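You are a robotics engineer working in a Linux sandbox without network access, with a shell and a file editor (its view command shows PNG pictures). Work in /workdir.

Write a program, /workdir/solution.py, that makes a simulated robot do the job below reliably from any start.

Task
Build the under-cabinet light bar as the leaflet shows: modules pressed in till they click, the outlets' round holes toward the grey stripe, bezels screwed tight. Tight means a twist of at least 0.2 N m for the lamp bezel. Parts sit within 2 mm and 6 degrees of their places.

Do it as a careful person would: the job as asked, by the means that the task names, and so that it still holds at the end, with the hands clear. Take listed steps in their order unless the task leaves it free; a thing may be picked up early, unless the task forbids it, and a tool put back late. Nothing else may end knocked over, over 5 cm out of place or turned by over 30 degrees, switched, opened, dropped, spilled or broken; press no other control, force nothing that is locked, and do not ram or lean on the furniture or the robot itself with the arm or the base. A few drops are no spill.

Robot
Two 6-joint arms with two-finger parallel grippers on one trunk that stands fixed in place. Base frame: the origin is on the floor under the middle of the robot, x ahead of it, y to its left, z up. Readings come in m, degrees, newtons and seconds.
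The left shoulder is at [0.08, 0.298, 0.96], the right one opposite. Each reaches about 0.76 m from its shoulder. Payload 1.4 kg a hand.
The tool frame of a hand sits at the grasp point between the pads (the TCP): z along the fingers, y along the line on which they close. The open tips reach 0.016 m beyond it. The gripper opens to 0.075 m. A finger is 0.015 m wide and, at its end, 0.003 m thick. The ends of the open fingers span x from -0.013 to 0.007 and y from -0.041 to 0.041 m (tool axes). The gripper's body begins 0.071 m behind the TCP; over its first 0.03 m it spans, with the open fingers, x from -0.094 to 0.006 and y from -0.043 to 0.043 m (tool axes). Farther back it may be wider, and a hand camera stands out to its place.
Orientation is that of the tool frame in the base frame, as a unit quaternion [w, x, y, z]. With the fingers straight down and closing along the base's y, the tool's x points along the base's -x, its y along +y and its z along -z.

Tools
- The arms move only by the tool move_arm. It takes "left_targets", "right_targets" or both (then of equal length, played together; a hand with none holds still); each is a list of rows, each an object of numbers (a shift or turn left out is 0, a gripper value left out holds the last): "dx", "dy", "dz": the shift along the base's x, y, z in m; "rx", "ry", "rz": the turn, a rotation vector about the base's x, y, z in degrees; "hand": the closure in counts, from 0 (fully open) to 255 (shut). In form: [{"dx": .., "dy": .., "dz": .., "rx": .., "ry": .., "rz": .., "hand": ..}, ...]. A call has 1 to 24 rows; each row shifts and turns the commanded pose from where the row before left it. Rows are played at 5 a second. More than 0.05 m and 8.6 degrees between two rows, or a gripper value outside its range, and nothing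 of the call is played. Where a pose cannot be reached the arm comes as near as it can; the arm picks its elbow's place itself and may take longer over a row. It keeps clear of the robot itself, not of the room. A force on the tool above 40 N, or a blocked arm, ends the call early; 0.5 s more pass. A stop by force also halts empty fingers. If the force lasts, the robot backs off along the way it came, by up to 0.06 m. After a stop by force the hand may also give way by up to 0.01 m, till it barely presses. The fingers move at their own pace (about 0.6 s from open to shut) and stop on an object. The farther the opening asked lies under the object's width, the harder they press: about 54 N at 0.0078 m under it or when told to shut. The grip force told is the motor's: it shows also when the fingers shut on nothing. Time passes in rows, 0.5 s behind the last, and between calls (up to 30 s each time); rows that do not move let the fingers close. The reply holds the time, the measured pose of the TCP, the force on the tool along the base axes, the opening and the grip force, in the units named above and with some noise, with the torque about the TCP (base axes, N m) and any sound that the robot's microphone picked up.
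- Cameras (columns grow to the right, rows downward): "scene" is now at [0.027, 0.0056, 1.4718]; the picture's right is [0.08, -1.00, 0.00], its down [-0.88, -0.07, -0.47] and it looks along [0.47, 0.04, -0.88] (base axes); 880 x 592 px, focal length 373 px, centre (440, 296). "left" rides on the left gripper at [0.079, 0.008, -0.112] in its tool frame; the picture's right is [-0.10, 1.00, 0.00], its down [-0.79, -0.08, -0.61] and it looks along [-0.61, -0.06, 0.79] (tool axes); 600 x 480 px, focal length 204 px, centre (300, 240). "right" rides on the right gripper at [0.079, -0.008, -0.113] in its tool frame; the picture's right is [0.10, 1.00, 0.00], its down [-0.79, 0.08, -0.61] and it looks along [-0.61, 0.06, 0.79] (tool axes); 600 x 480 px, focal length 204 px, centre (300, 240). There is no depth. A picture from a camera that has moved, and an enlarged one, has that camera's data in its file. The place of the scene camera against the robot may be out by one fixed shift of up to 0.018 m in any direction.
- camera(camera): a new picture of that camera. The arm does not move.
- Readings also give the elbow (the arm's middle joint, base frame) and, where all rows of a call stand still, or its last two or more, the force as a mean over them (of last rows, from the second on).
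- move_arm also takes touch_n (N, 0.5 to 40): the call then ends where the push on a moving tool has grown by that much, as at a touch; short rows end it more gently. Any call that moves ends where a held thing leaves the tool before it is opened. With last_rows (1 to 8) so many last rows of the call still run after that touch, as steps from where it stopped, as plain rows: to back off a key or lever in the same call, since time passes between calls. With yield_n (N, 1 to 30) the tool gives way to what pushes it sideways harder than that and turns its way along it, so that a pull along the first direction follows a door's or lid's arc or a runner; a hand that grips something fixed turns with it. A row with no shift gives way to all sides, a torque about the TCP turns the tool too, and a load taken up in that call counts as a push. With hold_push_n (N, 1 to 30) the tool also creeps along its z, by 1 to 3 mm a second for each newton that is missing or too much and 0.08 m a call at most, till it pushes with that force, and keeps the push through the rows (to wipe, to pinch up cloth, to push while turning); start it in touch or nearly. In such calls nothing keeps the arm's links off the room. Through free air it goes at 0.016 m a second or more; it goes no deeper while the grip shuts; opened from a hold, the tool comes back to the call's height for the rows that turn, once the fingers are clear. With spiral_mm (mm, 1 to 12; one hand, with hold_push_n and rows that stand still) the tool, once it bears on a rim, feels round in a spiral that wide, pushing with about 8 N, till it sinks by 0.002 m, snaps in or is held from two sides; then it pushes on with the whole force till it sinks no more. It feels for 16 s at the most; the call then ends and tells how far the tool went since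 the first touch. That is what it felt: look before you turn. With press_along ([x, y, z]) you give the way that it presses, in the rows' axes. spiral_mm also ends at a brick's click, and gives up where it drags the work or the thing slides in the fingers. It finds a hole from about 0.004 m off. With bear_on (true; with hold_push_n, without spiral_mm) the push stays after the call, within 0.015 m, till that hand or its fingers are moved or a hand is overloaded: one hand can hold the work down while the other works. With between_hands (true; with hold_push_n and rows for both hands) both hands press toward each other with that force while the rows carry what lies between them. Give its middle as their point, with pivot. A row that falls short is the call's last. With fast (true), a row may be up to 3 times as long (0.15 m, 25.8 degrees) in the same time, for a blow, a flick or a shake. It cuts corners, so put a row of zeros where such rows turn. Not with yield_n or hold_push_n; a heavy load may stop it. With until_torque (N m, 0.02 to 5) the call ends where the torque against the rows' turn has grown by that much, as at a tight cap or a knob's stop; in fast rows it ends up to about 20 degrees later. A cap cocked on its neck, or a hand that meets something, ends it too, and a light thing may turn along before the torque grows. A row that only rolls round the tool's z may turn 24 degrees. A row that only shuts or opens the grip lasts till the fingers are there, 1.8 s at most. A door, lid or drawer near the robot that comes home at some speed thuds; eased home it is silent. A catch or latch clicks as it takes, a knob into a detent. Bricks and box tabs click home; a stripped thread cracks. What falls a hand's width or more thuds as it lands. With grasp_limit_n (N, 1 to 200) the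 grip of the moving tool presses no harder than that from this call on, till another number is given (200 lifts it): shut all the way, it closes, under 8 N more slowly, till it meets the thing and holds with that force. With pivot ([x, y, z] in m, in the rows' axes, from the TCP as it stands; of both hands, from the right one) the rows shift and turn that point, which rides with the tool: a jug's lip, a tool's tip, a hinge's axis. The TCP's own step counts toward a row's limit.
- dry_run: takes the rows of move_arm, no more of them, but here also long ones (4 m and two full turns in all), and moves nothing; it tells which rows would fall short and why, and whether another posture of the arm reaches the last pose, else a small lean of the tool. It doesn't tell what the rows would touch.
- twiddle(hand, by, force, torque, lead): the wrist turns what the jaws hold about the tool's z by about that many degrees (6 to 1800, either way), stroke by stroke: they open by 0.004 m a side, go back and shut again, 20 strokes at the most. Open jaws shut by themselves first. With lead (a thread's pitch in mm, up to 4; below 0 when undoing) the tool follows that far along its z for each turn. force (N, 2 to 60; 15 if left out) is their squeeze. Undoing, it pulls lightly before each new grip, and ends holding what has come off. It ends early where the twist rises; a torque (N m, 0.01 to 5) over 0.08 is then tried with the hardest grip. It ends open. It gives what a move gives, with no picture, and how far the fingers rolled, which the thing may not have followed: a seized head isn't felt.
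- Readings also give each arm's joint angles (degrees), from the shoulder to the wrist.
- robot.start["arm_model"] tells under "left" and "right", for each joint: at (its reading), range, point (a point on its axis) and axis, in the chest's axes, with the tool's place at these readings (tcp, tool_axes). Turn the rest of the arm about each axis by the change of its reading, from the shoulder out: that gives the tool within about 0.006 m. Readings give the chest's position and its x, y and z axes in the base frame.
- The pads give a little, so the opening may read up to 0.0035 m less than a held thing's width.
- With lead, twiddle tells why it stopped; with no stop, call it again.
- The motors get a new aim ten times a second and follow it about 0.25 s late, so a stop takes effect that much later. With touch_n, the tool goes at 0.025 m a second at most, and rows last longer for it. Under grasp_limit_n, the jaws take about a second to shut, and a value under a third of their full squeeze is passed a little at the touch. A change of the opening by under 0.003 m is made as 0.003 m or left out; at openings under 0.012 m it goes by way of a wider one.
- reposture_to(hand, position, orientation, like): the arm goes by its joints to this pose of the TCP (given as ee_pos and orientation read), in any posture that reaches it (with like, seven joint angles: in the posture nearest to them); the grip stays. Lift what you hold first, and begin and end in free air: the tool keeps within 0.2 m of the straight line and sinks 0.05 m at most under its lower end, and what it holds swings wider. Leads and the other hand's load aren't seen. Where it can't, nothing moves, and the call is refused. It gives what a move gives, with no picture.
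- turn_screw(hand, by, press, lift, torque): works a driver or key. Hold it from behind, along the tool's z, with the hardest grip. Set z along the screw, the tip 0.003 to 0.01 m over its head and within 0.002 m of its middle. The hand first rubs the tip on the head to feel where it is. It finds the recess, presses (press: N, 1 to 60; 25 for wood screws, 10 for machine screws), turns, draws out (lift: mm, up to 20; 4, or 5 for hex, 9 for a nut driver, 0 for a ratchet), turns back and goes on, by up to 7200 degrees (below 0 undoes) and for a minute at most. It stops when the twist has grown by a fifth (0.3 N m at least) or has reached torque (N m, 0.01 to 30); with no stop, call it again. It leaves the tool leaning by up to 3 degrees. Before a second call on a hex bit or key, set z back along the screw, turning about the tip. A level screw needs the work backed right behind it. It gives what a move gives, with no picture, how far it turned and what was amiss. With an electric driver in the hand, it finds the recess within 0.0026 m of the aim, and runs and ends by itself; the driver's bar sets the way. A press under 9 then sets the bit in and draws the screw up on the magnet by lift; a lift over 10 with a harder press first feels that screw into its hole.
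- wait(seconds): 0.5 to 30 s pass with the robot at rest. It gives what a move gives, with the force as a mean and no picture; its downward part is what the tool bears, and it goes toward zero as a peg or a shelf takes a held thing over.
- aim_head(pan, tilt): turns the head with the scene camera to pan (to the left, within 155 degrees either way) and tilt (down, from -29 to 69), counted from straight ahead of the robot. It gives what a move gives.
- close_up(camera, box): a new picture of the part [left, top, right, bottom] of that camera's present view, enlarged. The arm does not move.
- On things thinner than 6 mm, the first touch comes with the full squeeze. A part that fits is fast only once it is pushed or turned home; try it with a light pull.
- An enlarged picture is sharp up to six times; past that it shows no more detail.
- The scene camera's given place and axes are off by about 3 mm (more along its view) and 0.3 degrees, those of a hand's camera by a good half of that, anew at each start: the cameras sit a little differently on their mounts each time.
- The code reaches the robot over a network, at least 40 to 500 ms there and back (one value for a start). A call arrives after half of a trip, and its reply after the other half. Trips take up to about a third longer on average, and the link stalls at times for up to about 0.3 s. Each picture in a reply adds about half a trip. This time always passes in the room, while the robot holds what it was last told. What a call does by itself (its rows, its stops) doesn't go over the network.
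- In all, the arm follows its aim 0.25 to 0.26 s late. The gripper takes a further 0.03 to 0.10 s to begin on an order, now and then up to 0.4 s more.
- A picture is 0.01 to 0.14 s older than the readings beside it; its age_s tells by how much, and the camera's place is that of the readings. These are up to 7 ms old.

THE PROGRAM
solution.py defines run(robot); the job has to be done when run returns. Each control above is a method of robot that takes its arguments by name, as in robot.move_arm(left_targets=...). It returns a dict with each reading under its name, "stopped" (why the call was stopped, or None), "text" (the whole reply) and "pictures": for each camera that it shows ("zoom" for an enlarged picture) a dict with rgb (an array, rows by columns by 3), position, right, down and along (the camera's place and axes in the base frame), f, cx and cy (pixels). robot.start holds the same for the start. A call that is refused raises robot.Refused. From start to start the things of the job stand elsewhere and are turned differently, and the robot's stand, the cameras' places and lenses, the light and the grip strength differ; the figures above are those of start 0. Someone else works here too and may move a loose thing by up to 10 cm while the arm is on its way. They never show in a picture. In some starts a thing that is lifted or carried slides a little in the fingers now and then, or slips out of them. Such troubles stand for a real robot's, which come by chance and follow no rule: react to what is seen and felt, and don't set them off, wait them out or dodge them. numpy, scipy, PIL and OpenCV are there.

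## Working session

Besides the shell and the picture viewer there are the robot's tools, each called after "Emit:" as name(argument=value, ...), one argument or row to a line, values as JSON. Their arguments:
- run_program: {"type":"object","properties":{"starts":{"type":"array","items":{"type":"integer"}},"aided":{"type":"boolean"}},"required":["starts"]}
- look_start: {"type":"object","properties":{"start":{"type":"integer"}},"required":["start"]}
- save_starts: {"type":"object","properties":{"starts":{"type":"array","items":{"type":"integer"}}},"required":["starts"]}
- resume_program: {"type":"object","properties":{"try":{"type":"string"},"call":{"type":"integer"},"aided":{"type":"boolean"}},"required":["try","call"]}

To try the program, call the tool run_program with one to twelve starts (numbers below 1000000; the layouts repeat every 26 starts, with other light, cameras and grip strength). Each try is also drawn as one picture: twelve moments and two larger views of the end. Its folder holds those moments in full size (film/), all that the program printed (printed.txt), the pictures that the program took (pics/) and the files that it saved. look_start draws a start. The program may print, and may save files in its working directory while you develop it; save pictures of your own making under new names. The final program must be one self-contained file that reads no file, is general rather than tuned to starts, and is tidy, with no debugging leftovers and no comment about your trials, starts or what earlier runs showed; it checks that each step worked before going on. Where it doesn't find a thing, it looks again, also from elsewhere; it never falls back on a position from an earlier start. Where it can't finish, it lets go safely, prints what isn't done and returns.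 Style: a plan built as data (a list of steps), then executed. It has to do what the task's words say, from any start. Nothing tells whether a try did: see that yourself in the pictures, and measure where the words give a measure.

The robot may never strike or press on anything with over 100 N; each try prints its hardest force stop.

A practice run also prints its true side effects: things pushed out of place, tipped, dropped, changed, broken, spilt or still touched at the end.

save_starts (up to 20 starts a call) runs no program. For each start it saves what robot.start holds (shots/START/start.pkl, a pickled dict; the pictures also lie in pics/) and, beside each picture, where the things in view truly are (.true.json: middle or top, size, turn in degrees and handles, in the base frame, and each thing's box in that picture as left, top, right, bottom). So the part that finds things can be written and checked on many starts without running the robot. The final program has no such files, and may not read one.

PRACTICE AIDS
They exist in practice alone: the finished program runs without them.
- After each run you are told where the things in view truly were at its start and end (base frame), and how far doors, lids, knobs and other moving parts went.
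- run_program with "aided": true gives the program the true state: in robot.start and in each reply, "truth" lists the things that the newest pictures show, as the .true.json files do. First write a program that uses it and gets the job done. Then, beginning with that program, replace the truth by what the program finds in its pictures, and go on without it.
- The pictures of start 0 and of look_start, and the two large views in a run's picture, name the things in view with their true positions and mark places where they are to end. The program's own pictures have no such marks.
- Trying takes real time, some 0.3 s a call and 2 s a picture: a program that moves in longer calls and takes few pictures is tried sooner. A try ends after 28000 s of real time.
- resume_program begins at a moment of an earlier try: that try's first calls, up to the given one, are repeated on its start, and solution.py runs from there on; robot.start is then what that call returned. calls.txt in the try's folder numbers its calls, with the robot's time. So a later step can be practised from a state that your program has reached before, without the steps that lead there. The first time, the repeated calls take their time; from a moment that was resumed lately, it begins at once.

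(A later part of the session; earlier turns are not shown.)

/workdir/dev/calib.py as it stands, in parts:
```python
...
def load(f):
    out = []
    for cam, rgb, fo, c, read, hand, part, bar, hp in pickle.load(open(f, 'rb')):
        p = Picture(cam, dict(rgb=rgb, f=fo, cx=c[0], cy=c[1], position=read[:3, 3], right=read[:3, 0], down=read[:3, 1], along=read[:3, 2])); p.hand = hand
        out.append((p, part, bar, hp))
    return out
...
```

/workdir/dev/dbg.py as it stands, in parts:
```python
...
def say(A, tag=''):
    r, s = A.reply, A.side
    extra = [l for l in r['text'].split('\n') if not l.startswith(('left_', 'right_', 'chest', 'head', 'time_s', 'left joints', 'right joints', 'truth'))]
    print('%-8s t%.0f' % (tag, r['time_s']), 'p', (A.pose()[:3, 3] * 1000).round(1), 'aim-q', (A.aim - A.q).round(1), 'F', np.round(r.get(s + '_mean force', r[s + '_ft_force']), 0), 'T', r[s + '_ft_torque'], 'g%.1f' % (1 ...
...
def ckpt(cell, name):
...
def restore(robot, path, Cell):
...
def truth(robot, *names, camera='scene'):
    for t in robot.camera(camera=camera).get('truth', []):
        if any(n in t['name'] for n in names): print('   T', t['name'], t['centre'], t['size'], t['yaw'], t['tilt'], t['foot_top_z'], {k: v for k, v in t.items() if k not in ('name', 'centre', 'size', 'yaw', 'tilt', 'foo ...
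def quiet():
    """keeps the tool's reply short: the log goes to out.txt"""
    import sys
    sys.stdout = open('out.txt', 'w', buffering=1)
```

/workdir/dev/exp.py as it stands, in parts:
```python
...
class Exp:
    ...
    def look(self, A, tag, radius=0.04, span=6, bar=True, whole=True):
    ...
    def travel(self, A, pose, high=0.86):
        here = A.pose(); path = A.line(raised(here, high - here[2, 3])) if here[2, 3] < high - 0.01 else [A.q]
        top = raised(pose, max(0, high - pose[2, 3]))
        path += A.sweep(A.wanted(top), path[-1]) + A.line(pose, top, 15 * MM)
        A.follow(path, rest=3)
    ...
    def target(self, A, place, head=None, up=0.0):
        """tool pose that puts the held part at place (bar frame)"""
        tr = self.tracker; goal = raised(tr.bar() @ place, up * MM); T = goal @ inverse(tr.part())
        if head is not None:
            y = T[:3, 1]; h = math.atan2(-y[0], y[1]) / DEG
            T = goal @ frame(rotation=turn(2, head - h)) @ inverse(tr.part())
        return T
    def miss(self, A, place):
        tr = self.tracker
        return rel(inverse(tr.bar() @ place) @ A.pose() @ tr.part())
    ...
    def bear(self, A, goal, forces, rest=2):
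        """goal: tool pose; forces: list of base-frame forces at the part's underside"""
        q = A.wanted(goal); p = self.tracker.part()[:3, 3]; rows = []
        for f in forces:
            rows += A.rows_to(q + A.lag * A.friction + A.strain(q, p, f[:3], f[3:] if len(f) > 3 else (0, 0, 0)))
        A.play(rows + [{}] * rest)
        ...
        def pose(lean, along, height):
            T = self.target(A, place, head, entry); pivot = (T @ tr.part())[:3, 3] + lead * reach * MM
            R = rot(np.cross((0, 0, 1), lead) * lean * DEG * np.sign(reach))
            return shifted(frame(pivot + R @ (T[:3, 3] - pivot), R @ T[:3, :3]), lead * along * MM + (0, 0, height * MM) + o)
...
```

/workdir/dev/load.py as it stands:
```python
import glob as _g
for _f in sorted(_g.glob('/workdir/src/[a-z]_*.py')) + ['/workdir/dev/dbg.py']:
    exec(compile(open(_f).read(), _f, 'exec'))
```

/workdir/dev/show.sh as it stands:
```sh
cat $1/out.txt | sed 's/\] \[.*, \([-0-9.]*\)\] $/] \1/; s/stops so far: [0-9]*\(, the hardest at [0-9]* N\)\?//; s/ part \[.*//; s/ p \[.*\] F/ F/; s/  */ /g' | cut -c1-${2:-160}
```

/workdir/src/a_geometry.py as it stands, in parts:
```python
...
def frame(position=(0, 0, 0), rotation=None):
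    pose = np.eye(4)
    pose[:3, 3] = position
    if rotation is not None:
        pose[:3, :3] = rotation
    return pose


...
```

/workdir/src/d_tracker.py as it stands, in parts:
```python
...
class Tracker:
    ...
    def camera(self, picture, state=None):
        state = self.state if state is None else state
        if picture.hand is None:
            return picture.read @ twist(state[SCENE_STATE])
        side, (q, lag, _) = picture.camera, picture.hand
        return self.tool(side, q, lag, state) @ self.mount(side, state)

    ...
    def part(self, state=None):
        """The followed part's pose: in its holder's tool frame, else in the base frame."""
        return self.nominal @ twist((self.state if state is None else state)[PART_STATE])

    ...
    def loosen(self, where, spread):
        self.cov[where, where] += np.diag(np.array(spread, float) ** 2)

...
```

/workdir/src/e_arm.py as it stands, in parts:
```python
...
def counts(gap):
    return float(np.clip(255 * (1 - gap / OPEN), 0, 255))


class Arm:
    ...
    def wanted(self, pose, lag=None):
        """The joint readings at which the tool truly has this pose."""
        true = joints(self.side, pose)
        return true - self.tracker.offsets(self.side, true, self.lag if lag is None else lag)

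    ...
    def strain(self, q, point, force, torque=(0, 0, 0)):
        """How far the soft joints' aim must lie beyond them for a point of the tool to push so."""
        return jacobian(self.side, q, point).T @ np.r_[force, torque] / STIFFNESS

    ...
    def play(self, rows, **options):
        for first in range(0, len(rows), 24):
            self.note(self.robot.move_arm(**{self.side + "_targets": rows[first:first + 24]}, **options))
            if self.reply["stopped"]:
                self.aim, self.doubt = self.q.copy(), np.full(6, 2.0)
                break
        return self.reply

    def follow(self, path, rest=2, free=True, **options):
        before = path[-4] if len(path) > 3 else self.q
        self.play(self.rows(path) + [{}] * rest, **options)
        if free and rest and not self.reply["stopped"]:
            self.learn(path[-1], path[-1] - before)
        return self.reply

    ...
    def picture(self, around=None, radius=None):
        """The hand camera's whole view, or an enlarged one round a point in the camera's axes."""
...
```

```bash
cd /workdir; cat > solution.py <<'EOF'
exec(open('/workdir/dev/load.py').read()); exec(open('/workdir/dev/exp.py').read())
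def run(robot):
    quiet()
    c = restore(robot, '/workdir/runs/022_start0/ck_bezel_held.pkl', Exp); c.robot.__dict__['n'] = 280; A = c.arms['left']; tr = c.tracker; place = frame(); h0 = -20
    if abs(robot.start['left_finger_gap'] - 0.0556) > 0.002: print('no bezel'); return
    c.travel(A, c.target(A, place, h0 + 30, 45), high=0.88); q = c.look(A, 'over', span=2, radius=0.05); print(c.miss(A, place))
    if q['part'] < 0.4: return
    A.go(c.target(A, place, h0 + 30, 22), step=4 * MM); c.look(A, 'near', span=2, radius=0.05); print(c.miss(A, place))
    A.go(c.target(A, place, h0 + 30, 10), step=3 * MM); print(c.miss(A, place))
    A.go(c.target(A, place, h0 + 30, 3), step=2 * MM, free=False); print(c.miss(A, place)); A.lag[1] = 1
    c.bear(A, c.target(A, place, h0 + 30, 3), [(0, 0, -2), (0, 0, -4)]); say(A, 'bear'); print(c.miss(A, place))
    tr.loosen(BAR_STATE, (1.5, 1.5, 0.3))
    c.look(A, 'on', span=2, radius=0.05); print(c.miss(A, place)); truth(c.robot, 'bezel', camera='left'); ckpt(c, 'bezel_on')
    p = tr.part()[:3, 3]
    if c.miss(A, place)[2] > 10: return
    for stroke in range(10):
        z = c.miss(A, place)[2]; y0 = c.miss(A, place)[5]
        for a, b in ((30, 0), (0, -30)):
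            path = [A.wanted(c.target(A, place, h0 + h, z - 1)) for h in np.linspace(a, b, 6)[1:]]
            rows = A.rows(path, [A.strain(q, p, (0, 0, -3)) for q in path])
            A.play(rows + [{}] * 2); say(A, 'turn%d' % stroke); print('      ', c.miss(A, place))
            if abs(A.reply['left_ft_torque'][2]) > 0.6: break
        tr.loosen(BAR_STATE, (1, 1, 0.3))
        c.look(A, 'turned', span=0, radius=0.05, whole=False); print('   seen', c.miss(A, place)); truth(c.robot, 'bezel 1', camera='left')
        if abs(A.reply['left_ft_torque'][2]) > 0.6: break
        c.bear(A, A.pose(), [(0, 0, 0)], rest=0); A.play([{'hand': counts(68 * MM)}]); z = c.miss(A, place)[2]
        A.follow([A.wanted(c.target(A, place, h0 + h, z)) for h in np.linspace(-30, 30, 9)[1:]]); print('   back', c.miss(A, place))
        A.play([{'hand': 255}, {}], grasp_limit_n=30); 
    ckpt(c, 'bezel_turned'); truth(c.robot, 'bezel', 'housing', camera='left')
EOF
```

```text
(no output)
```

Emit:
resume_program(
  try="022_start0",
  call=280,
  aided=true,
)

```text
start 0: the program ran to its end; ended at 495 s after 93 calls; force stops 0; side effects: lb bezel1 is still touched; picture: runs/024_start0/film.png
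truly, at the start (base frame, m): reflector middle [0.64, 0.439, 0.746], turned 83.0 degrees; frosted lens middle [0.233, -0.004, 0.746], turned -53.0 degrees; reflector middle [0.545, 0.397, 0.746], turned 177.0 degrees; frosted lens middle [0.401, 0.008, 0.746], turned 61.0 degrees; reflector middle [0.423, -0.074, 0.746], turned 30.0 degrees; frosted lens middle [0.473, -0.243, 0.746], turned -138.0 degrees; end cover middle [0.666, -0.216, 0.755], turned 18.0 degrees; end cover middle [0.319, 0.384, 0.755], turned -103.0 degrees; lamp module middle [0.428, 0.439, 0.75], turned 69.0 degrees; lamp bezel middle [0.645, 0.313, 0.759], turned -62.0 degrees; lamp module middle [0.445, 0.112, 0.75], turned 93.0 degrees; lamp bezel middle [0.359, 0.244, 0.759], turned 144.0 degrees; lamp module middle [0.641, 0.231, 0.75], turned 41.0 degrees; lamp bezel middle [0.645, 0.058, 0.759], turned -21.0 degrees; outlet module middle [0.569, -0.187, 0.756], turned -15.0 degrees; outlet module middle [0.433, -0.147, 0.756], turned -127.0 degrees
truly, at the end (base frame, m): reflector middle [0.64, 0.439, 0.746], turned 83.0 degrees; frosted lens middle [0.233, -0.004, 0.746], turned -53.0 degrees; frosted lens middle [0.523, 0.123, 0.802], turned 49.0 degrees; reflector middle [0.423, -0.074, 0.746], turned 30.0 degrees; frosted lens middle [0.473, -0.243, 0.746], turned -138.0 degrees; end cover middle [0.666, -0.216, 0.755], turned 18.0 degrees; end cover middle [0.319, 0.384, 0.755], turned -103.0 degrees; lamp bezel middle [0.645, 0.313, 0.759], turned -62.0 degrees; lamp bezel middle [0.522, 0.124, 0.795], turned -79.0 degrees; lamp module middle [0.641, 0.231, 0.75], turned 41.0 degrees; lamp bezel middle [0.645, 0.058, 0.759], turned -21.0 degrees; outlet module middle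 [0.569, -0.187, 0.756], turned -15.0 degrees; outlet module middle [0.433, -0.147, 0.756], turned -127.0 degrees; charger module middle [0.522, 0.062, 0.769], turned 90.0 degrees; switch module middle [0.65, -0.032, 0.756], turned -97.0 degrees; light bar housing middle [0.522, 0.124, 0.761], turned -90.0 degrees
```

```bash
cd /workdir; sh dev/show.sh runs/024_start0 220; ls runs/024_start0/fits
```

```text
 look over {'bar': 0.94, 'part': 0.85}
[ 0.8 -0.3 48.6 0.1 -0.3 18.2]
 look near {'bar': 0.86, 'part': 0.88}
[ 1.8 -0.3 22.1 0.2 -0.3 18.3]
[ 0.9 -1.1 11. -0.3 0.1 18.3]
[-0.4 -0.3 5.8 -0.3 0.6 18.4]
bear t382 F [ 2. -2. 11.] T [-0.02, 0.06, 0.06] g55.6 
[-1. -0.7 5. -0.3 0.3 18.3]
 look on {'bar': 0.93, 'part': 0.66}
[-0.7 -0.7 6.6 -0.4 0.1 18.2]
 T lamp bezel [0.645, 0.313, 0.759] [0.056, 0.056, 0.039] -62.0 0 [0.74, 0.779] {}
 T lamp bezel [0.523, 0.12, 0.799] [0.056, 0.056, 0.039] 161.0 0 [0.779, 0.818] {}
 T lamp bezel [0.645, 0.058, 0.759] [0.056, 0.056, 0.039] -21.0 0 [0.74, 0.779] {}
CKPT bezel_on call 292
turn0 t385 F [ 4. -3. 3.] T [0.01, 0.04, 0.11] g55.4 
 [ -1.4 0.3 5.4 -0.2 0.2 -11.4]
turn0 t387 F [-7. 0. 3.] T [0.07, 0.15, 0.12] g55.4 
 [ -1.2 1. 5.3 -0.2 0.2 -41.4]
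 look turned {'bar': 0.94, 'part': 0.63}
 seen [ -0.4 0.6 6.2 -0.2 0.1 -41.4]
 back [ 1.3 3.2 6.6 -0.1 0.1 18.1]
turn1 t396 F [ 6. -2. 3.] T [-0.04, -0.04, 0.14] g55.2 
 [ 0.5 0.2 4.9 -0.2 0.2 -10.9]
turn1 t398 F [-8. 1. 3.] T [0.15, 0.06, 0.14] g55.2 
 [ 0.2 0.2 4.8 -0.3 -0. -41.6]
 look turned {'bar': 0.93, 'part': 0.17}
 seen [ 0.8 -0.6 5.3 -0.3 -0.1 -41.6]
 back [ 1.1 2.3 4.8 -0.1 0.2 18.1]
turn2 t408 F [ 6. -3. 3.] T [0.04, 0.03, 0.12] g55.4 
 [ 0.7 -0.3 3.5 -0.1 0.1 -11.1]
turn2 t410 F [-8. 1. 3.] T [0.03, -0.29, 0.1] g55.4 
 [ 0.5 -0.3 3.4 -0.2 -0. -41.3]
 look turned {'bar': 0.93, 'part': 0.13}
 seen [ 0.7 -1. 3.7 -0.1 -0.1 -41.3]
 back [ 0.8 2.2 3.5 -0.1 0.2 18.1]
turn3 t419 F [ 6. -3. 3.] T [-0.04, 0.01, 0.11] g55.4 
 [ 0.4 -0.4 3.1 -0. 0.2 -11.1]
turn3 t421 F [-7. 1. 3.] T [0.04, 0.11, 0.08] g55.4 
 [ 0.7 -1. 3.1 -0.3 -0.5 -41. ]
 look turned {'bar': 0.93, 'part': 0.11}
 seen [ 1. -0.9 3.3 -0.3 -0.5 -41.1]
 back [ 0.5 1.2 3.3 -0.1 0. 18.1]
turn4 t430 F [ 6. -3. 3.] T [-0.07, -0.04, 0.11] g55.2 
 [ 0.2 0.2 2.5 0.1 0.1 -10.9]
turn4 t432 F [-7. 1. 3.] T [0.17, 0.15, 0.16] g55.2 
 [ 0.1 -0. 2.6 -0.2 -0.1 -41.4]
 look turned {'bar': 0.94, 'part': 0.21}
 seen [ 0.6 -0.5 3. -0.2 -0.2 -41.4]
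 back [ 1.2 1.9 3.3 -0.1 0. 18.1]
turn5 t441 F [ 5. -2. 2.] T [-0.06, -0.07, 0.1] g55.4 
 [ 1.3 -0.3 2.8 -0.1 -0. -11.1]
turn5 t443 F [-7. 1. 2.] T [0.01, -0.14, 0.12] g55.4 
 [ 1. -0.6 2.6 -0.3 -0.2 -41.3]
 look turned {'bar': 0.93, 'part': 0.27}
 seen [ 1.1 -1.1 2.8 -0.3 -0.3 -41.3]
 back [ 0.8 1.9 2. 0.1 0.3 18.1]
turn6 t452 F [ 6. -3. 4.] T [0.06, 0.17, 0.11] g55.4 
 [ 1.2 0.2 0.8 -0. 0.2 -11. ]
turn6 t454 F [-7. 1. 3.] T [0.1, 0.06, 0.06] g55.4 
 [ 1. -0.5 0.9 -0.4 -0.4 -41.2]
 look turned {'bar': 0.93, 'part': 0.17}
 seen [ 1.6 -1.3 1.3 -0.4 -0.5 -41.2]
 back [ 1.8 0.3 1.1 -0.1 -0.1 18.1]
turn7 t463 F [ 4. -2. 1.] T [-0.13, -0.05, 0.16] g55.2 
 [ 1.7 -0.6 -0.5 -0.3 -0. -11.1]
turn7 t465 F [-8. 1. 3.] T [-0.03, -0.09, 0.11] g55.2 
 [ 1.3 -1. -0.4 -0.4 -0.2 -41.4]
 look turned {'bar': 0.93, 'part': 0.2}
 seen [ 1.4 -1.3 -0.3 -0.4 -0.2 -41.4]
 back [-0. 1.8 -0.8 -0.1 0.1 18. ]
turn8 t474 F [ 7. -3. 3.] T [-0.08, 0.17, 0.1] g55.4 
 [ 0.1 0.2 -1.5 0. 0.1 -10.7]
turn8 t476 F [-8. 2. 3.] T [0.05, 0.08, 0.12] g55.4 
 [ 0. 0.1 -1.5 -0.1 0.2 -41.3]
 look turned {'bar': 0.91, 'part': 0.13}
 seen [ 0.4 -0.2 -1.2 -0.1 0.1 -41.2]
 back [-0.5 1.1 -2. -0.2 0.3 18.2]
turn9 t485 F [ 7. -3. 3.] T [-0.01, 0.17, 0.1] g55.4 
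 [ -0.6 0.6 -3. 0.1 0.2 -11. ]
turn9 t488 F [-8. 2. 3.] T [0.06, -0.02, 0.1] g55.4 
 [ -0.4 0.8 -3.1 -0.1 0.1 -41.3]
 look turned {'bar': 0.9, 'part': 0.29}
 seen [ -0.3 0.3 -2.8 -0.1 0.1 -41.3]
 back [ 1.1 1.1 -3.2 -0.3 -0. 18.2]
CKPT bezel_turned call 372
 T lamp bezel [0.645, 0.313, 0.759] [0.056, 0.056, 0.039] -62.0 0 [0.74, 0.779] {}
 T lamp bezel [0.522, 0.124, 0.795] [0.056, 0.056, 0.039] -79.0 0 [0.776, 0.815] {}
 T lamp bezel [0.645, 0.058, 0.759] [0.056, 0.056, 0.039] -21.0 0 [0.74, 0.779] {}
001_over.jpg
001_over.pkl
002_near.jpg
002_near.pkl
003_on.jpg
003_on.pkl
004_turned.jpg
004_turned.pkl
005_turned.jpg
005_turned.pkl
006_turned.jpg
006_turned.pkl
007_turned.jpg
007_turned.pkl
008_turned.jpg
008_turned.pkl
009_turned.jpg
009_turned.pkl
010_turned.jpg
010_turned.pkl
011_turned.jpg
011_turned.pkl
012_turned.jpg
012_turned.pkl
013_turned.jpg
013_turned.pkl
```

```bash
cd /workdir; tail -2 runs/024_start0/calls.txt; cat > solution.py <<'EOF'
exec(open('/workdir/dev/load.py').read()); exec(open('/workdir/dev/exp.py').read())
def run(robot):
    quiet()
    c = restore(robot, '/workdir/runs/024_start0/ck_bezel_turned.pkl', Exp); c.robot.__dict__['n'] = 373; A = c.arms['left']; tr = c.tracker; place = frame(); h0 = -20
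    p = tr.part()[:3, 3]; turned = 600; tight = False
    def T():
        for t in c.robot.camera(camera='left')['truth']:
            if t['name'] == 'lamp bezel' and t['centre'][2] > 0.77 or 'housing' in t['name']: print('    T', t['name'][-7:], t['centre'], t['yaw'], {k: v for k, v in t.items() if k not in ('name', 'centre', 'size', 'yaw', 'tilt', 'foot_top_z', 'box')})
    for stroke in range(10):
        z = 6 - turned / 180
        A.play([{'hand': counts(68 * MM)}])
        if stroke: A.follow([A.wanted(c.target(A, place, h0 + h, z)) for h in np.linspace(-30, 30, 9)[1:]])
        else: A.go(c.target(A, place, h0 + 30, z), step=3 * MM)
        tr.loosen(BAR_STATE, (1, 1, 0.3)); tr.fit([A.picture()], 'bar', 6)
        A.play([{'hand': 255}, {}], grasp_limit_n=30); ckpt(c, 's%d' % stroke); out = []
        for a in np.arange(30, -30, -10):
            path = [A.wanted(c.target(A, place, h0 + h, z)) for h in np.linspace(a, a - 10, 4)[1:]]
            A.play(A.rows(path, [A.strain(q, p, (0, 0, -3)) for q in path]) + [{}])
            tq = A.reply['left_ft_torque'][2]; out.append('%.2f(%.0f)' % (tq, c.miss(A, place)[5] - 18.2 - (a - 40)))
            if 'heard' in A.reply['text']: say(A)
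            if tq > 0.3: tight = True; break
        turned += 60; print(stroke, turned, *out); T()
        if tight: break
    if not tight: return
    ckpt(c, 'bezel_tight')
    for k in range(12):
        path = [A.wanted(c.target(A, place, h0 + a - 10 - 2 * k - 2, z))]
        A.play(A.rows(path, [A.strain(q, p, (0, 0, -3)) for q in path]) + [{}] * 2); say(A, 'more'); print('   ', c.miss(A, place)); T()
EOF
```

```text
372 494.4 s move_arm
373 494.6 s camera
```

Emit:
resume_program(
  try="024_start0",
  call=373,
  aided=true,
)

```text
start 0: the program ran to its end; ended at 631 s after 111 calls; force stops 0; side effects: lb bezel1 is still touched; picture: runs/025_start0/film.png
truly, at the start (base frame, m): reflector middle [0.64, 0.439, 0.746], turned 83.0 degrees; frosted lens middle [0.233, -0.004, 0.746], turned -53.0 degrees; reflector middle [0.545, 0.397, 0.746], turned 177.0 degrees; frosted lens middle [0.401, 0.008, 0.746], turned 61.0 degrees; reflector middle [0.423, -0.074, 0.746], turned 30.0 degrees; frosted lens middle [0.473, -0.243, 0.746], turned -138.0 degrees; end cover middle [0.666, -0.216, 0.755], turned 18.0 degrees; end cover middle [0.319, 0.384, 0.755], turned -103.0 degrees; lamp module middle [0.428, 0.439, 0.75], turned 69.0 degrees; lamp bezel middle [0.645, 0.313, 0.759], turned -62.0 degrees; lamp module middle [0.445, 0.112, 0.75], turned 93.0 degrees; lamp bezel middle [0.359, 0.244, 0.759], turned 144.0 degrees; lamp module middle [0.641, 0.231, 0.75], turned 41.0 degrees; lamp bezel middle [0.645, 0.058, 0.759], turned -21.0 degrees; outlet module middle [0.569, -0.187, 0.756], turned -15.0 degrees; outlet module middle [0.433, -0.147, 0.756], turned -127.0 degrees
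truly, at the end (base frame, m): frosted lens middle [0.233, -0.004, 0.746], turned -53.0 degrees; frosted lens middle [0.521, 0.126, 0.802], turned 48.0 degrees; reflector middle [0.423, -0.074, 0.746], turned 30.0 degrees; frosted lens middle [0.473, -0.243, 0.746], turned -138.0 degrees; end cover middle [0.666, -0.216, 0.755], turned 18.0 degrees; end cover middle [0.319, 0.384, 0.755], turned -103.0 degrees; lamp bezel middle [0.645, 0.313, 0.759], turned -62.0 degrees; lamp bezel middle [0.521, 0.127, 0.793], turned 161.0 degrees; lamp module middle [0.641, 0.231, 0.75], turned 41.0 degrees; lamp bezel middle [0.645, 0.058, 0.759], turned -21.0 degrees; outlet module middle [0.569, -0.187, 0.756], turned -15.0 degrees; outlet module middle [0.433, -0.147, 0.756], turned -127.0 degrees; charger module middle [0.52, 0.064, 0.769], turned 89.0 degrees; switch module middle [0.65, -0.032, 0.756], turned -97.0 degrees; light bar housing middle [0.521, 0.127, 0.761], turned -91.0 degrees; light bar leaflet middle [0.808, 0.129, 0.873], turned -90.0 degrees
```

```bash
cd /workdir; sh dev/show.sh runs/025_start0 220 | grep -v CKPT
```

```text
0 660 0.11(1) 0.15(1) 0.09(1) 0.09(1) 0.12(0) 0.08(1)
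 T p bezel [0.522, 0.124, 0.795] -138.0 {}
1 720 0.15(2) 0.13(1) 0.09(1) 0.15(1) 0.09(1) 0.12(1)
 T p bezel [0.522, 0.125, 0.795] 162.0 {}
2 780 0.11(1) 0.12(1) 0.09(1) 0.12(1) 0.12(1) 0.14(1)
 T p bezel [0.522, 0.125, 0.794] 102.0 {}
3 840 0.11(1) 0.10(1) 0.13(1) 0.10(1) 0.12(1) 0.14(1)
 T p bezel [0.522, 0.125, 0.794] 42.0 {}
4 900 0.09(1) 0.11(1) 0.11(1) 0.06(1) 0.15(1) 0.07(1)
 T p bezel [0.522, 0.125, 0.794] -17.0 {}
5 960 0.15(2) 0.13(1) 0.11(1) 0.14(2) 0.09(1) 0.08(1)
 T p bezel [0.522, 0.126, 0.793] -77.0 {}
6 1020 0.12(1) 0.15(1) 0.09(1) 0.10(1) 0.14(1) 0.09(1)
 T p bezel [0.522, 0.126, 0.793] -136.0 {}
7 1080 0.12(2) 0.12(1) 0.13(1) 0.19(1) 0.31(2)
 T p bezel [0.522, 0.126, 0.793] 175.0 {}
more t614 F [-8. 2. 3.] T [-0.03, -0.23, 0.34] g55.6 
 [ 0. 0.7 -1.2 0.1 0.3 -31.5]
 T p bezel [0.522, 0.126, 0.793] 174.0 {}
more t616 F [-7. 1. 1.] T [0.07, 0.08, 0.36] g55.6 
 [ -0.2 0.8 -1.6 -0. 0.3 -33.4]
 T p bezel [0.522, 0.126, 0.793] 172.0 {}
more t617 F [-7. 0. 0.] T [0.09, 0.1, 0.41] g55.6 
 [ -0.1 0.8 -1.5 0. 0.3 -35.3]
 T p bezel [0.522, 0.126, 0.793] 170.0 {}
more t619 F [-7. 0. 1.] T [0.08, -0.14, 0.4] g55.6 
 [ -0.2 0.8 -1.5 -0.1 0.2 -37.4]
 T p bezel [0.522, 0.126, 0.793] 168.0 {}
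more t620 F [-7. 0. 2.] T [0.17, 0.0, 0.45] g55.6 
 [ -0.2 0.8 -1.4 -0.2 0.2 -39. ]
 T p bezel [0.522, 0.126, 0.793] 166.0 {}
more t622 F [-8. 1. 3.] T [0.13, -0.18, 0.45] g55.6 
 [ -0.3 1. -1.4 0.1 0.7 -41.4]
 T p bezel [0.522, 0.126, 0.793] 164.0 {}
more t623 F [-1. -1. -2.] T [0.09, 0.12, 0.48] g55.6 
 [ -0.8 1.1 -2.3 -0. 0.6 -42.9]
 T p bezel [0.522, 0.126, 0.793] 162.0 {}
more t625 F [-3. -1. -3.] T [0.13, -0.21, 0.74] g55.6 
 [ -1.2 1.4 -2.3 -0.1 0.5 -44. ]
 T p bezel [0.521, 0.126, 0.793] 161.0 {}
more t626 F [-9. -0. 2.] T [0.17, -0.41, 0.97] g55.6 
 [ -1. 1.6 -1. -0.2 1.1 -44.6]
 T p bezel [0.521, 0.127, 0.793] 161.0 {}
more t628 F [-8. -0. 3.] T [0.2, -0.15, 0.91] g56.1 
 [ -1.2 0.9 -1.7 -0.9 1. -46.8]
 T p bezel [0.521, 0.127, 0.793] 161.0 {}
more t629 F [-8. 0. 2.] T [0.1, -0.13, 0.93] g56.3 
 [ -1.4 1.8 -1.8 -0.7 1.3 -48.5]
 T p bezel [0.521, 0.127, 0.793] 161.0 {}
more t631 F [-8. 0. 2.] T [0.11, -0.09, 0.92] g56.5 
 [ -2. 2.1 -2.2 -0.5 1.5 -50.7]
 T p bezel [0.521, 0.127, 0.793] 161.0 {}
```

```bash
cd /workdir; ls runs/005_start3/pics; cat dev/fit0.py | sed -n 1,60p; python dev/sheet.py /tmp/s.png 444 runs/005_start{1,3,6,9}/pics/003_scene.png; cat dev/sheet.py
```

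```text
000_left.json
000_left.png
000_right.json
000_right.png
000_scene.json
000_scene.png
003_scene.json
003_scene.png
004_zoom.json
004_zoom.png
005_zoom.json
005_zoom.png
006_zoom.json
006_zoom.png
007_zoom.json
007_zoom.png
from lib import *
import cv2
from scipy.ndimage import map_coordinates
def seg(a, b, step=0.002, trim=0.001):
    a, b = np.array(a, float), np.array(b, float); L = np.linalg.norm(b - a); t = (b - a) / L
    s = np.linspace(trim, L - trim, max(2, int(L / step)))
    return a + s[:, None] * t, np.tile(t, (len(s), 1))
def rect(cx, cy, hx, hy, z, step=0.002):
    c = [(cx - hx, cy - hy, z), (cx + hx, cy - hy, z), (cx + hx, cy + hy, z), (cx - hx, cy + hy, z)]
    return cat([seg(c[i], c[(i + 1) % 4], step) for i in range(4)])
def circ(cx, cy, r, z, n=60):
    a = np.arange(n) * 2 * np.pi / n
    return np.c_[cx + r * np.cos(a), cy + r * np.sin(a), np.full(n, z)], np.c_[-np.sin(a), np.cos(a), np.zeros(n)]
def cat(L): return tuple(np.concatenate(x) for x in zip(*L))
def gray(pic, s=0.7): return cv2.GaussianBlur(pic['rgb'].astype(np.float32).mean(2), (0, 0), s)
FMASK = None
def finger_mask(pic, base):
    """open fingers of the left camera, from the dark blob"""
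    poly = np.array([[245, 210], [150, 310], [200, 380], [235, 480], [385, 480], [465, 315], [352, 202], [352, 305], [300, 305], [300, 332], [252, 332]], float)
    if base == 'right': poly = np.array([[247, 203], [135, 315], [215, 480], [365, 480], [445, 320], [357, 212], [352, 330]], float)
    poly = (poly - [300, 240]) * pic['f'] / 204.1 + [pic['cx'], pic['cy']]
    m = np.zeros(pic['rgb'].shape[:2], np.uint8); cv2.fillPoly(m, [poly.round().astype(np.int32)], 1)
    k = int(4 * pic['f'] / 204) * 2 + 1
    return cv2.dilate(m, np.ones((k, k), np.uint8))
def measure(pic, G, P, T, pol, rng, mask=None, thr=3.0):
    uv = proj(pic, P); t = proj(pic, P + 1e-4 * T) - uv; t /= np.linalg.norm(t, axis=1)[:, None] + 1e-12
    n = np.c_[t[:, 1], -t[:, 0]]
    h, w = G.shape; z = (P - pic['position']) @ pic['along']
    ok = (z > 0.02) & (uv[:, 0] > 4) & (uv[:, 0] < w - 4) & (uv[:, 1] > 4) & (uv[:, 1] < h - 4)
    if mask is not None: ok[ok] = mask[uv[ok, 1].astype(int), uv[ok, 0].astype(int)] == 0
    s = np.arange(-rng - 1, rng + 1.01, 0.5)
    Q = uv[:, None] + s[None, :, None] * n[:, None] - 0.5
    prof = sum(map_coordinates(G, [(Q + k * t[:, None])[..., 1], (Q + k * t[:, None])[..., 0]], order=1, mode='nearest') for k in (-1, 0, 1)) / 3
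    g = prof[:, 2:] - prof[:, :-2]; s = s[1:-1]
    g = np.where(pol[:, None] == 0, np.abs(g), g * pol[:, None])
    sc = g * np.exp(-0.5 * (s / (rng * 0.8)) ** 2)
    pk = (g[:, 1:-1] >= g[:, :-2]) & (g[:, 1:-1] >= g[:, 2:])
    k = np.argmax(np.where(pk, sc[:, 1:-1], -1), 1) + 1; i = np.arange(len(k))
    a, b, c = g[i, k - 1], g[i, k], g[i, k + 1]
    off = s[k] + 0.5 * np.clip(0.5 * (a - c) / np.minimum(a - 2 * b + c, -1e-6), -1, 1)
    return ok & (b > thr) & pk[i, k - 1], uv + off[:, None] * n, n, ok
def moved(pic, x):
    R = rv(x[3:6]); q = dict(pic); q['position'] = pic['position'] + x[:3]
    for k in ('right', 'down', 'along'): q[k] = R @ pic[k]
    return q
def housing(d=None):
    D = dict(L=0.215, W=0.04, p1=0.062, p2=0.110, px=0.0172, py=0.0143, s=0.172, ri=0.020, hc=0.006); D.update(d or {})
    E = [rect(0, 0, D['W'], D['L'], 0, 0.004)]; pol = [np.full(len(E[-1][0]), 1)]
    for y in (D['p1'], D['p2'], -D['p1'], -D['p2']):
        E.append(rect(0, y, D['px'], D['py'], 0, 0.00203)); pol.append(np.full(len(E[-1][0]), -1))
    for y in (D['s'], 0, -D['s']):
        E.append(circ(0, y, D['ri'], D['hc'], 48)); pol.append(np.full(48, -1))
    return cat(E) + (np.concatenate(pol),)
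def draw(pic, P, ok=None, im=None, col=(255, 0, 255), up=1):
    if im is None: im = cv2.resize(pic['rgb'], None, fx=up, fy=up, interpolation=cv2.INTER_CUBIC)
    uv = proj(pic, P) * up - 0.5
    for k, (u, v) in enumerate(uv):
        if abs(u) < 5000 and abs(v) < 5000: cv2.circle(im, (int(u * 16), int(v * 16)), 16, col if ok is None or ok[k] else (0, 255, 255), -1, cv2.LINE_AA, 4)
    return im
def fit_cam(pics, masks, P, T, pol, x=None, rngs=(25, 15, 10, 6, 4, 3, 2, 2)):
import sys, cv2, numpy as np
def sheet(ims, out, h=360, W=1800):
    ims=[cv2.imread(i) if isinstance(i,str) else i for i in ims]
    ims=[cv2.resize(i,(int(i.shape[1]*h/i.shape[0]),h),interpolation=cv2.INTER_AREA) for i in ims]
    rows=[[]]
    for i in ims:
        if rows[-1] and sum(j.shape[1] for j in rows[-1])+i.shape[1]>W: rows.append([])
        rows[-1].append(i)
    rows=[np.hstack(r) for r in rows]; w=max(r.shape[1] for r in rows)
    cv2.imwrite(out,np.vstack([np.pad(r,((0,0),(0,w-r.shape[1]),(0,0))) for r in rows]))
if __name__=='__main__':
    sheet(sys.argv[3:],sys.argv[1],int(sys.argv[2]))
```

View /tmp/s.png

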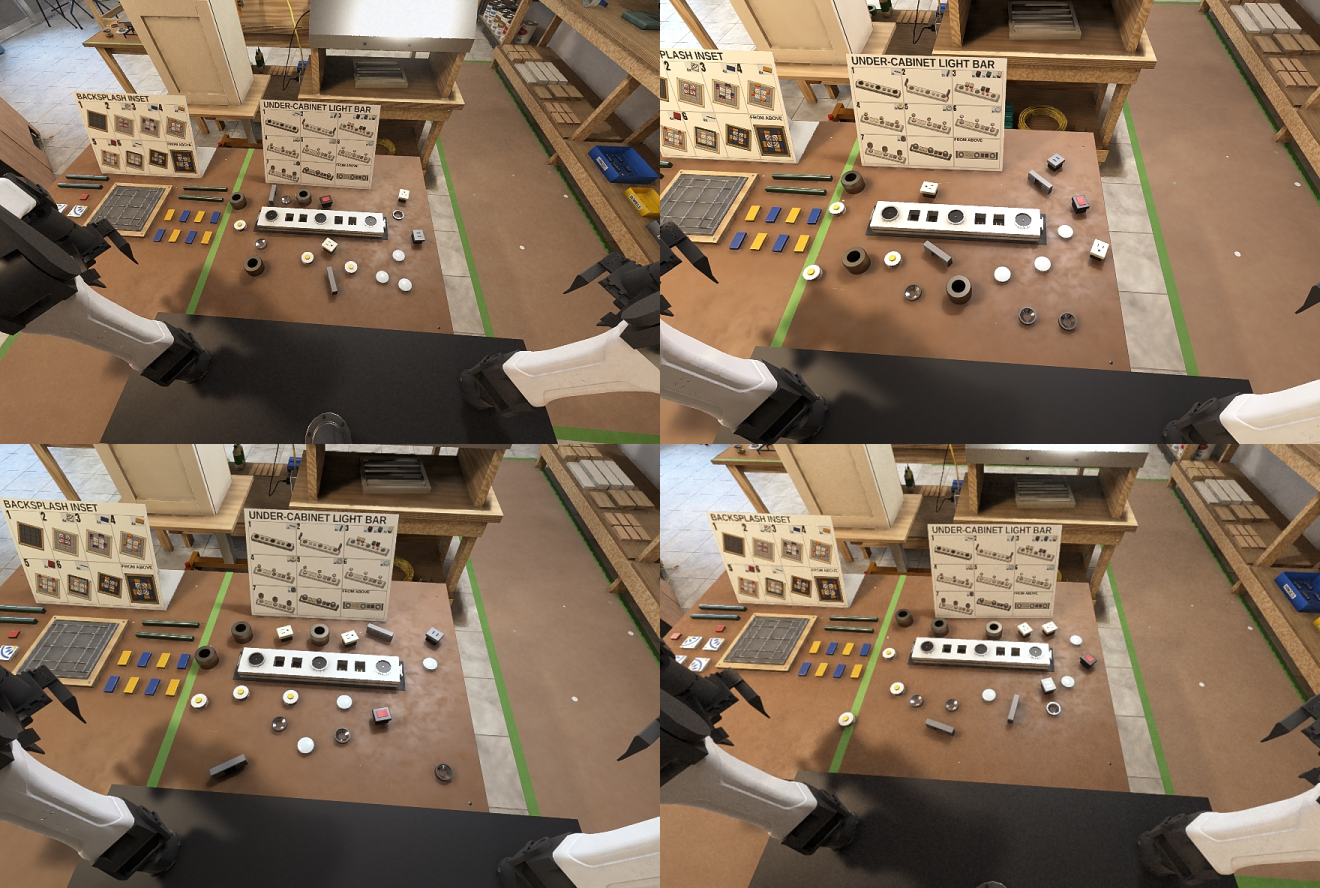

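```bash
cd /workdir; python dev/sheet.py /tmp/s.png 592 runs/005_start6/pics/00{4,5,6,7}_zoom.png; cat runs/005_start6/pics/004_zoom.json | head -c 600; echo; sed -n 72,98p dev/fit0.py; ls shots/6/pics; python - <<'EOF'
import json,glob
for s in range(13):
    seen={}
    for f in sorted(glob.glob('/workdir/shots/%d/pics/*.true.json'%s)):
        d=json.load(open(f)); d=d if isinstance(d,list) else d.get('things',d)
        for t in d: seen[(t['name'],tuple(t.get('centre',t.get('middle'))))]=t
    print(s,len(seen),[ (k,t['size'],t['yaw']) for k,t in seen.items() if 'leaf' in k[0] or 'hous' in k[0]])
EOF
```

```text
{"position": [0.035, 0.0058, 1.4796], "right": [0.0709, -0.9975, 0.0], "down": [-0.8262, -0.0587, -0.5604], "along": [0.559, 0.0397, -0.8282], "f": 1468.0, "cx": 821.8, "cy": 475.8, "age_s": 0.037}
    t = np.zeros((50, 225), np.float32); t[5:45, 5:220] = 1
    for y in (62, 110, -62, -110): t[16:34, int(112.5 + y / 2 - 7):int(112.5 + y / 2 + 7)] = 0
    for y in (0, 172, -172): cv2.circle(t, (int(112 + y / 2), 24), 10, 0, -1)
    s = cv2.matchTemplate(im, t, cv2.TM_CCOEFF_NORMED); j, i = np.unravel_index(s.argmax(), s.shape)
    x = np.array([0.55 - (j + 25 - 100) * 0.002, 0.05 - (i + 112.5 - 250) * 0.002, 0.0])
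    P, T, pol = housing(HD); G = gray(pic)
    f = lambda x, P: P @ rz(x[2]).T + [x[0], x[1], 0.772]
    for rng in (4, 3, 2):
        m = measure(pic, G, f(x, P), T, pol, rng)
        x = least_squares(lambda x: ((proj(pic, f(x, P[m[0]])) - m[1][m[0]]) * m[2][m[0]]).sum(1), x, loss='cauchy', f_scale=0.5, x_scale=[1e-3, 1e-3, 0.1]).x
    return x
HD = dict(px=0.0175, py=0.0145, hc=0.0058)
def coarse(pic, P, T, pol, mask, span=7):
    G = gray(pic, 2.0); gx = cv2.Sobel(G, cv2.CV_32F, 1, 0) / 8; gy = cv2.Sobel(G, cv2.CV_32F, 0, 1) / 8
    m = np.hypot(gx, gy); k = (mask == 0) / (m + 5); gx *= k; gy *= k
    best = (-1e9, None); c = P[np.argmin(np.linalg.norm(P - pic['position'] - 0.17 * pic['along'], axis=1))]
    sh = np.array([(a, b) for a in range(-30, 31, 3) for b in range(-30, 31, 3)])
    for a in np.arange(-span, span + 1, 2):
        q = moved(pic, np.r_[0, 0, 0, pic['along'] * np.radians(a)])
        uv = proj(q, P); t = proj(q, P + 1e-4 * T) - uv; t /= np.linalg.norm(t, axis=1)[:, None]; n = np.c_[t[:, 1], -t[:, 0]] * pol[:, None]
        ok = ((P - q['position']) @ q['along'] > 0.03) & (abs(uv[:, 0] - 300) < 265) & (abs(uv[:, 1] - 240) < 205)
        U = (uv[ok][None] + sh[:, None]).astype(int)
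        sc = (gx[U[..., 1], U[..., 0]] * n[ok, 0] + gy[U[..., 1], U[..., 0]] * n[ok, 1]).sum(1)
        i = sc.argmax()
        if sc[i] > best[0]:
            d = np.linalg.norm(c - pic['position']); best = (sc[i], np.r_[-(q['right'] * sh[i, 0] + q['down'] * sh[i, 1]) / pic['f'] * ((c - pic['position']) @ pic['along']), pic['along'] * np.radians(a)])
    return best[1]
000_left.json
000_left.png
000_left.true.json
000_right.json
000_right.png
000_right.true.json
000_scene.json
000_scene.png
000_scene.true.json
0 16 []
1 16 []
2 16 []
3 16 []
4 16 []
5 16 []
6 16 []
7 16 []
8 16 []
9 16 []
10 16 []
11 16 []
12 16 []
```

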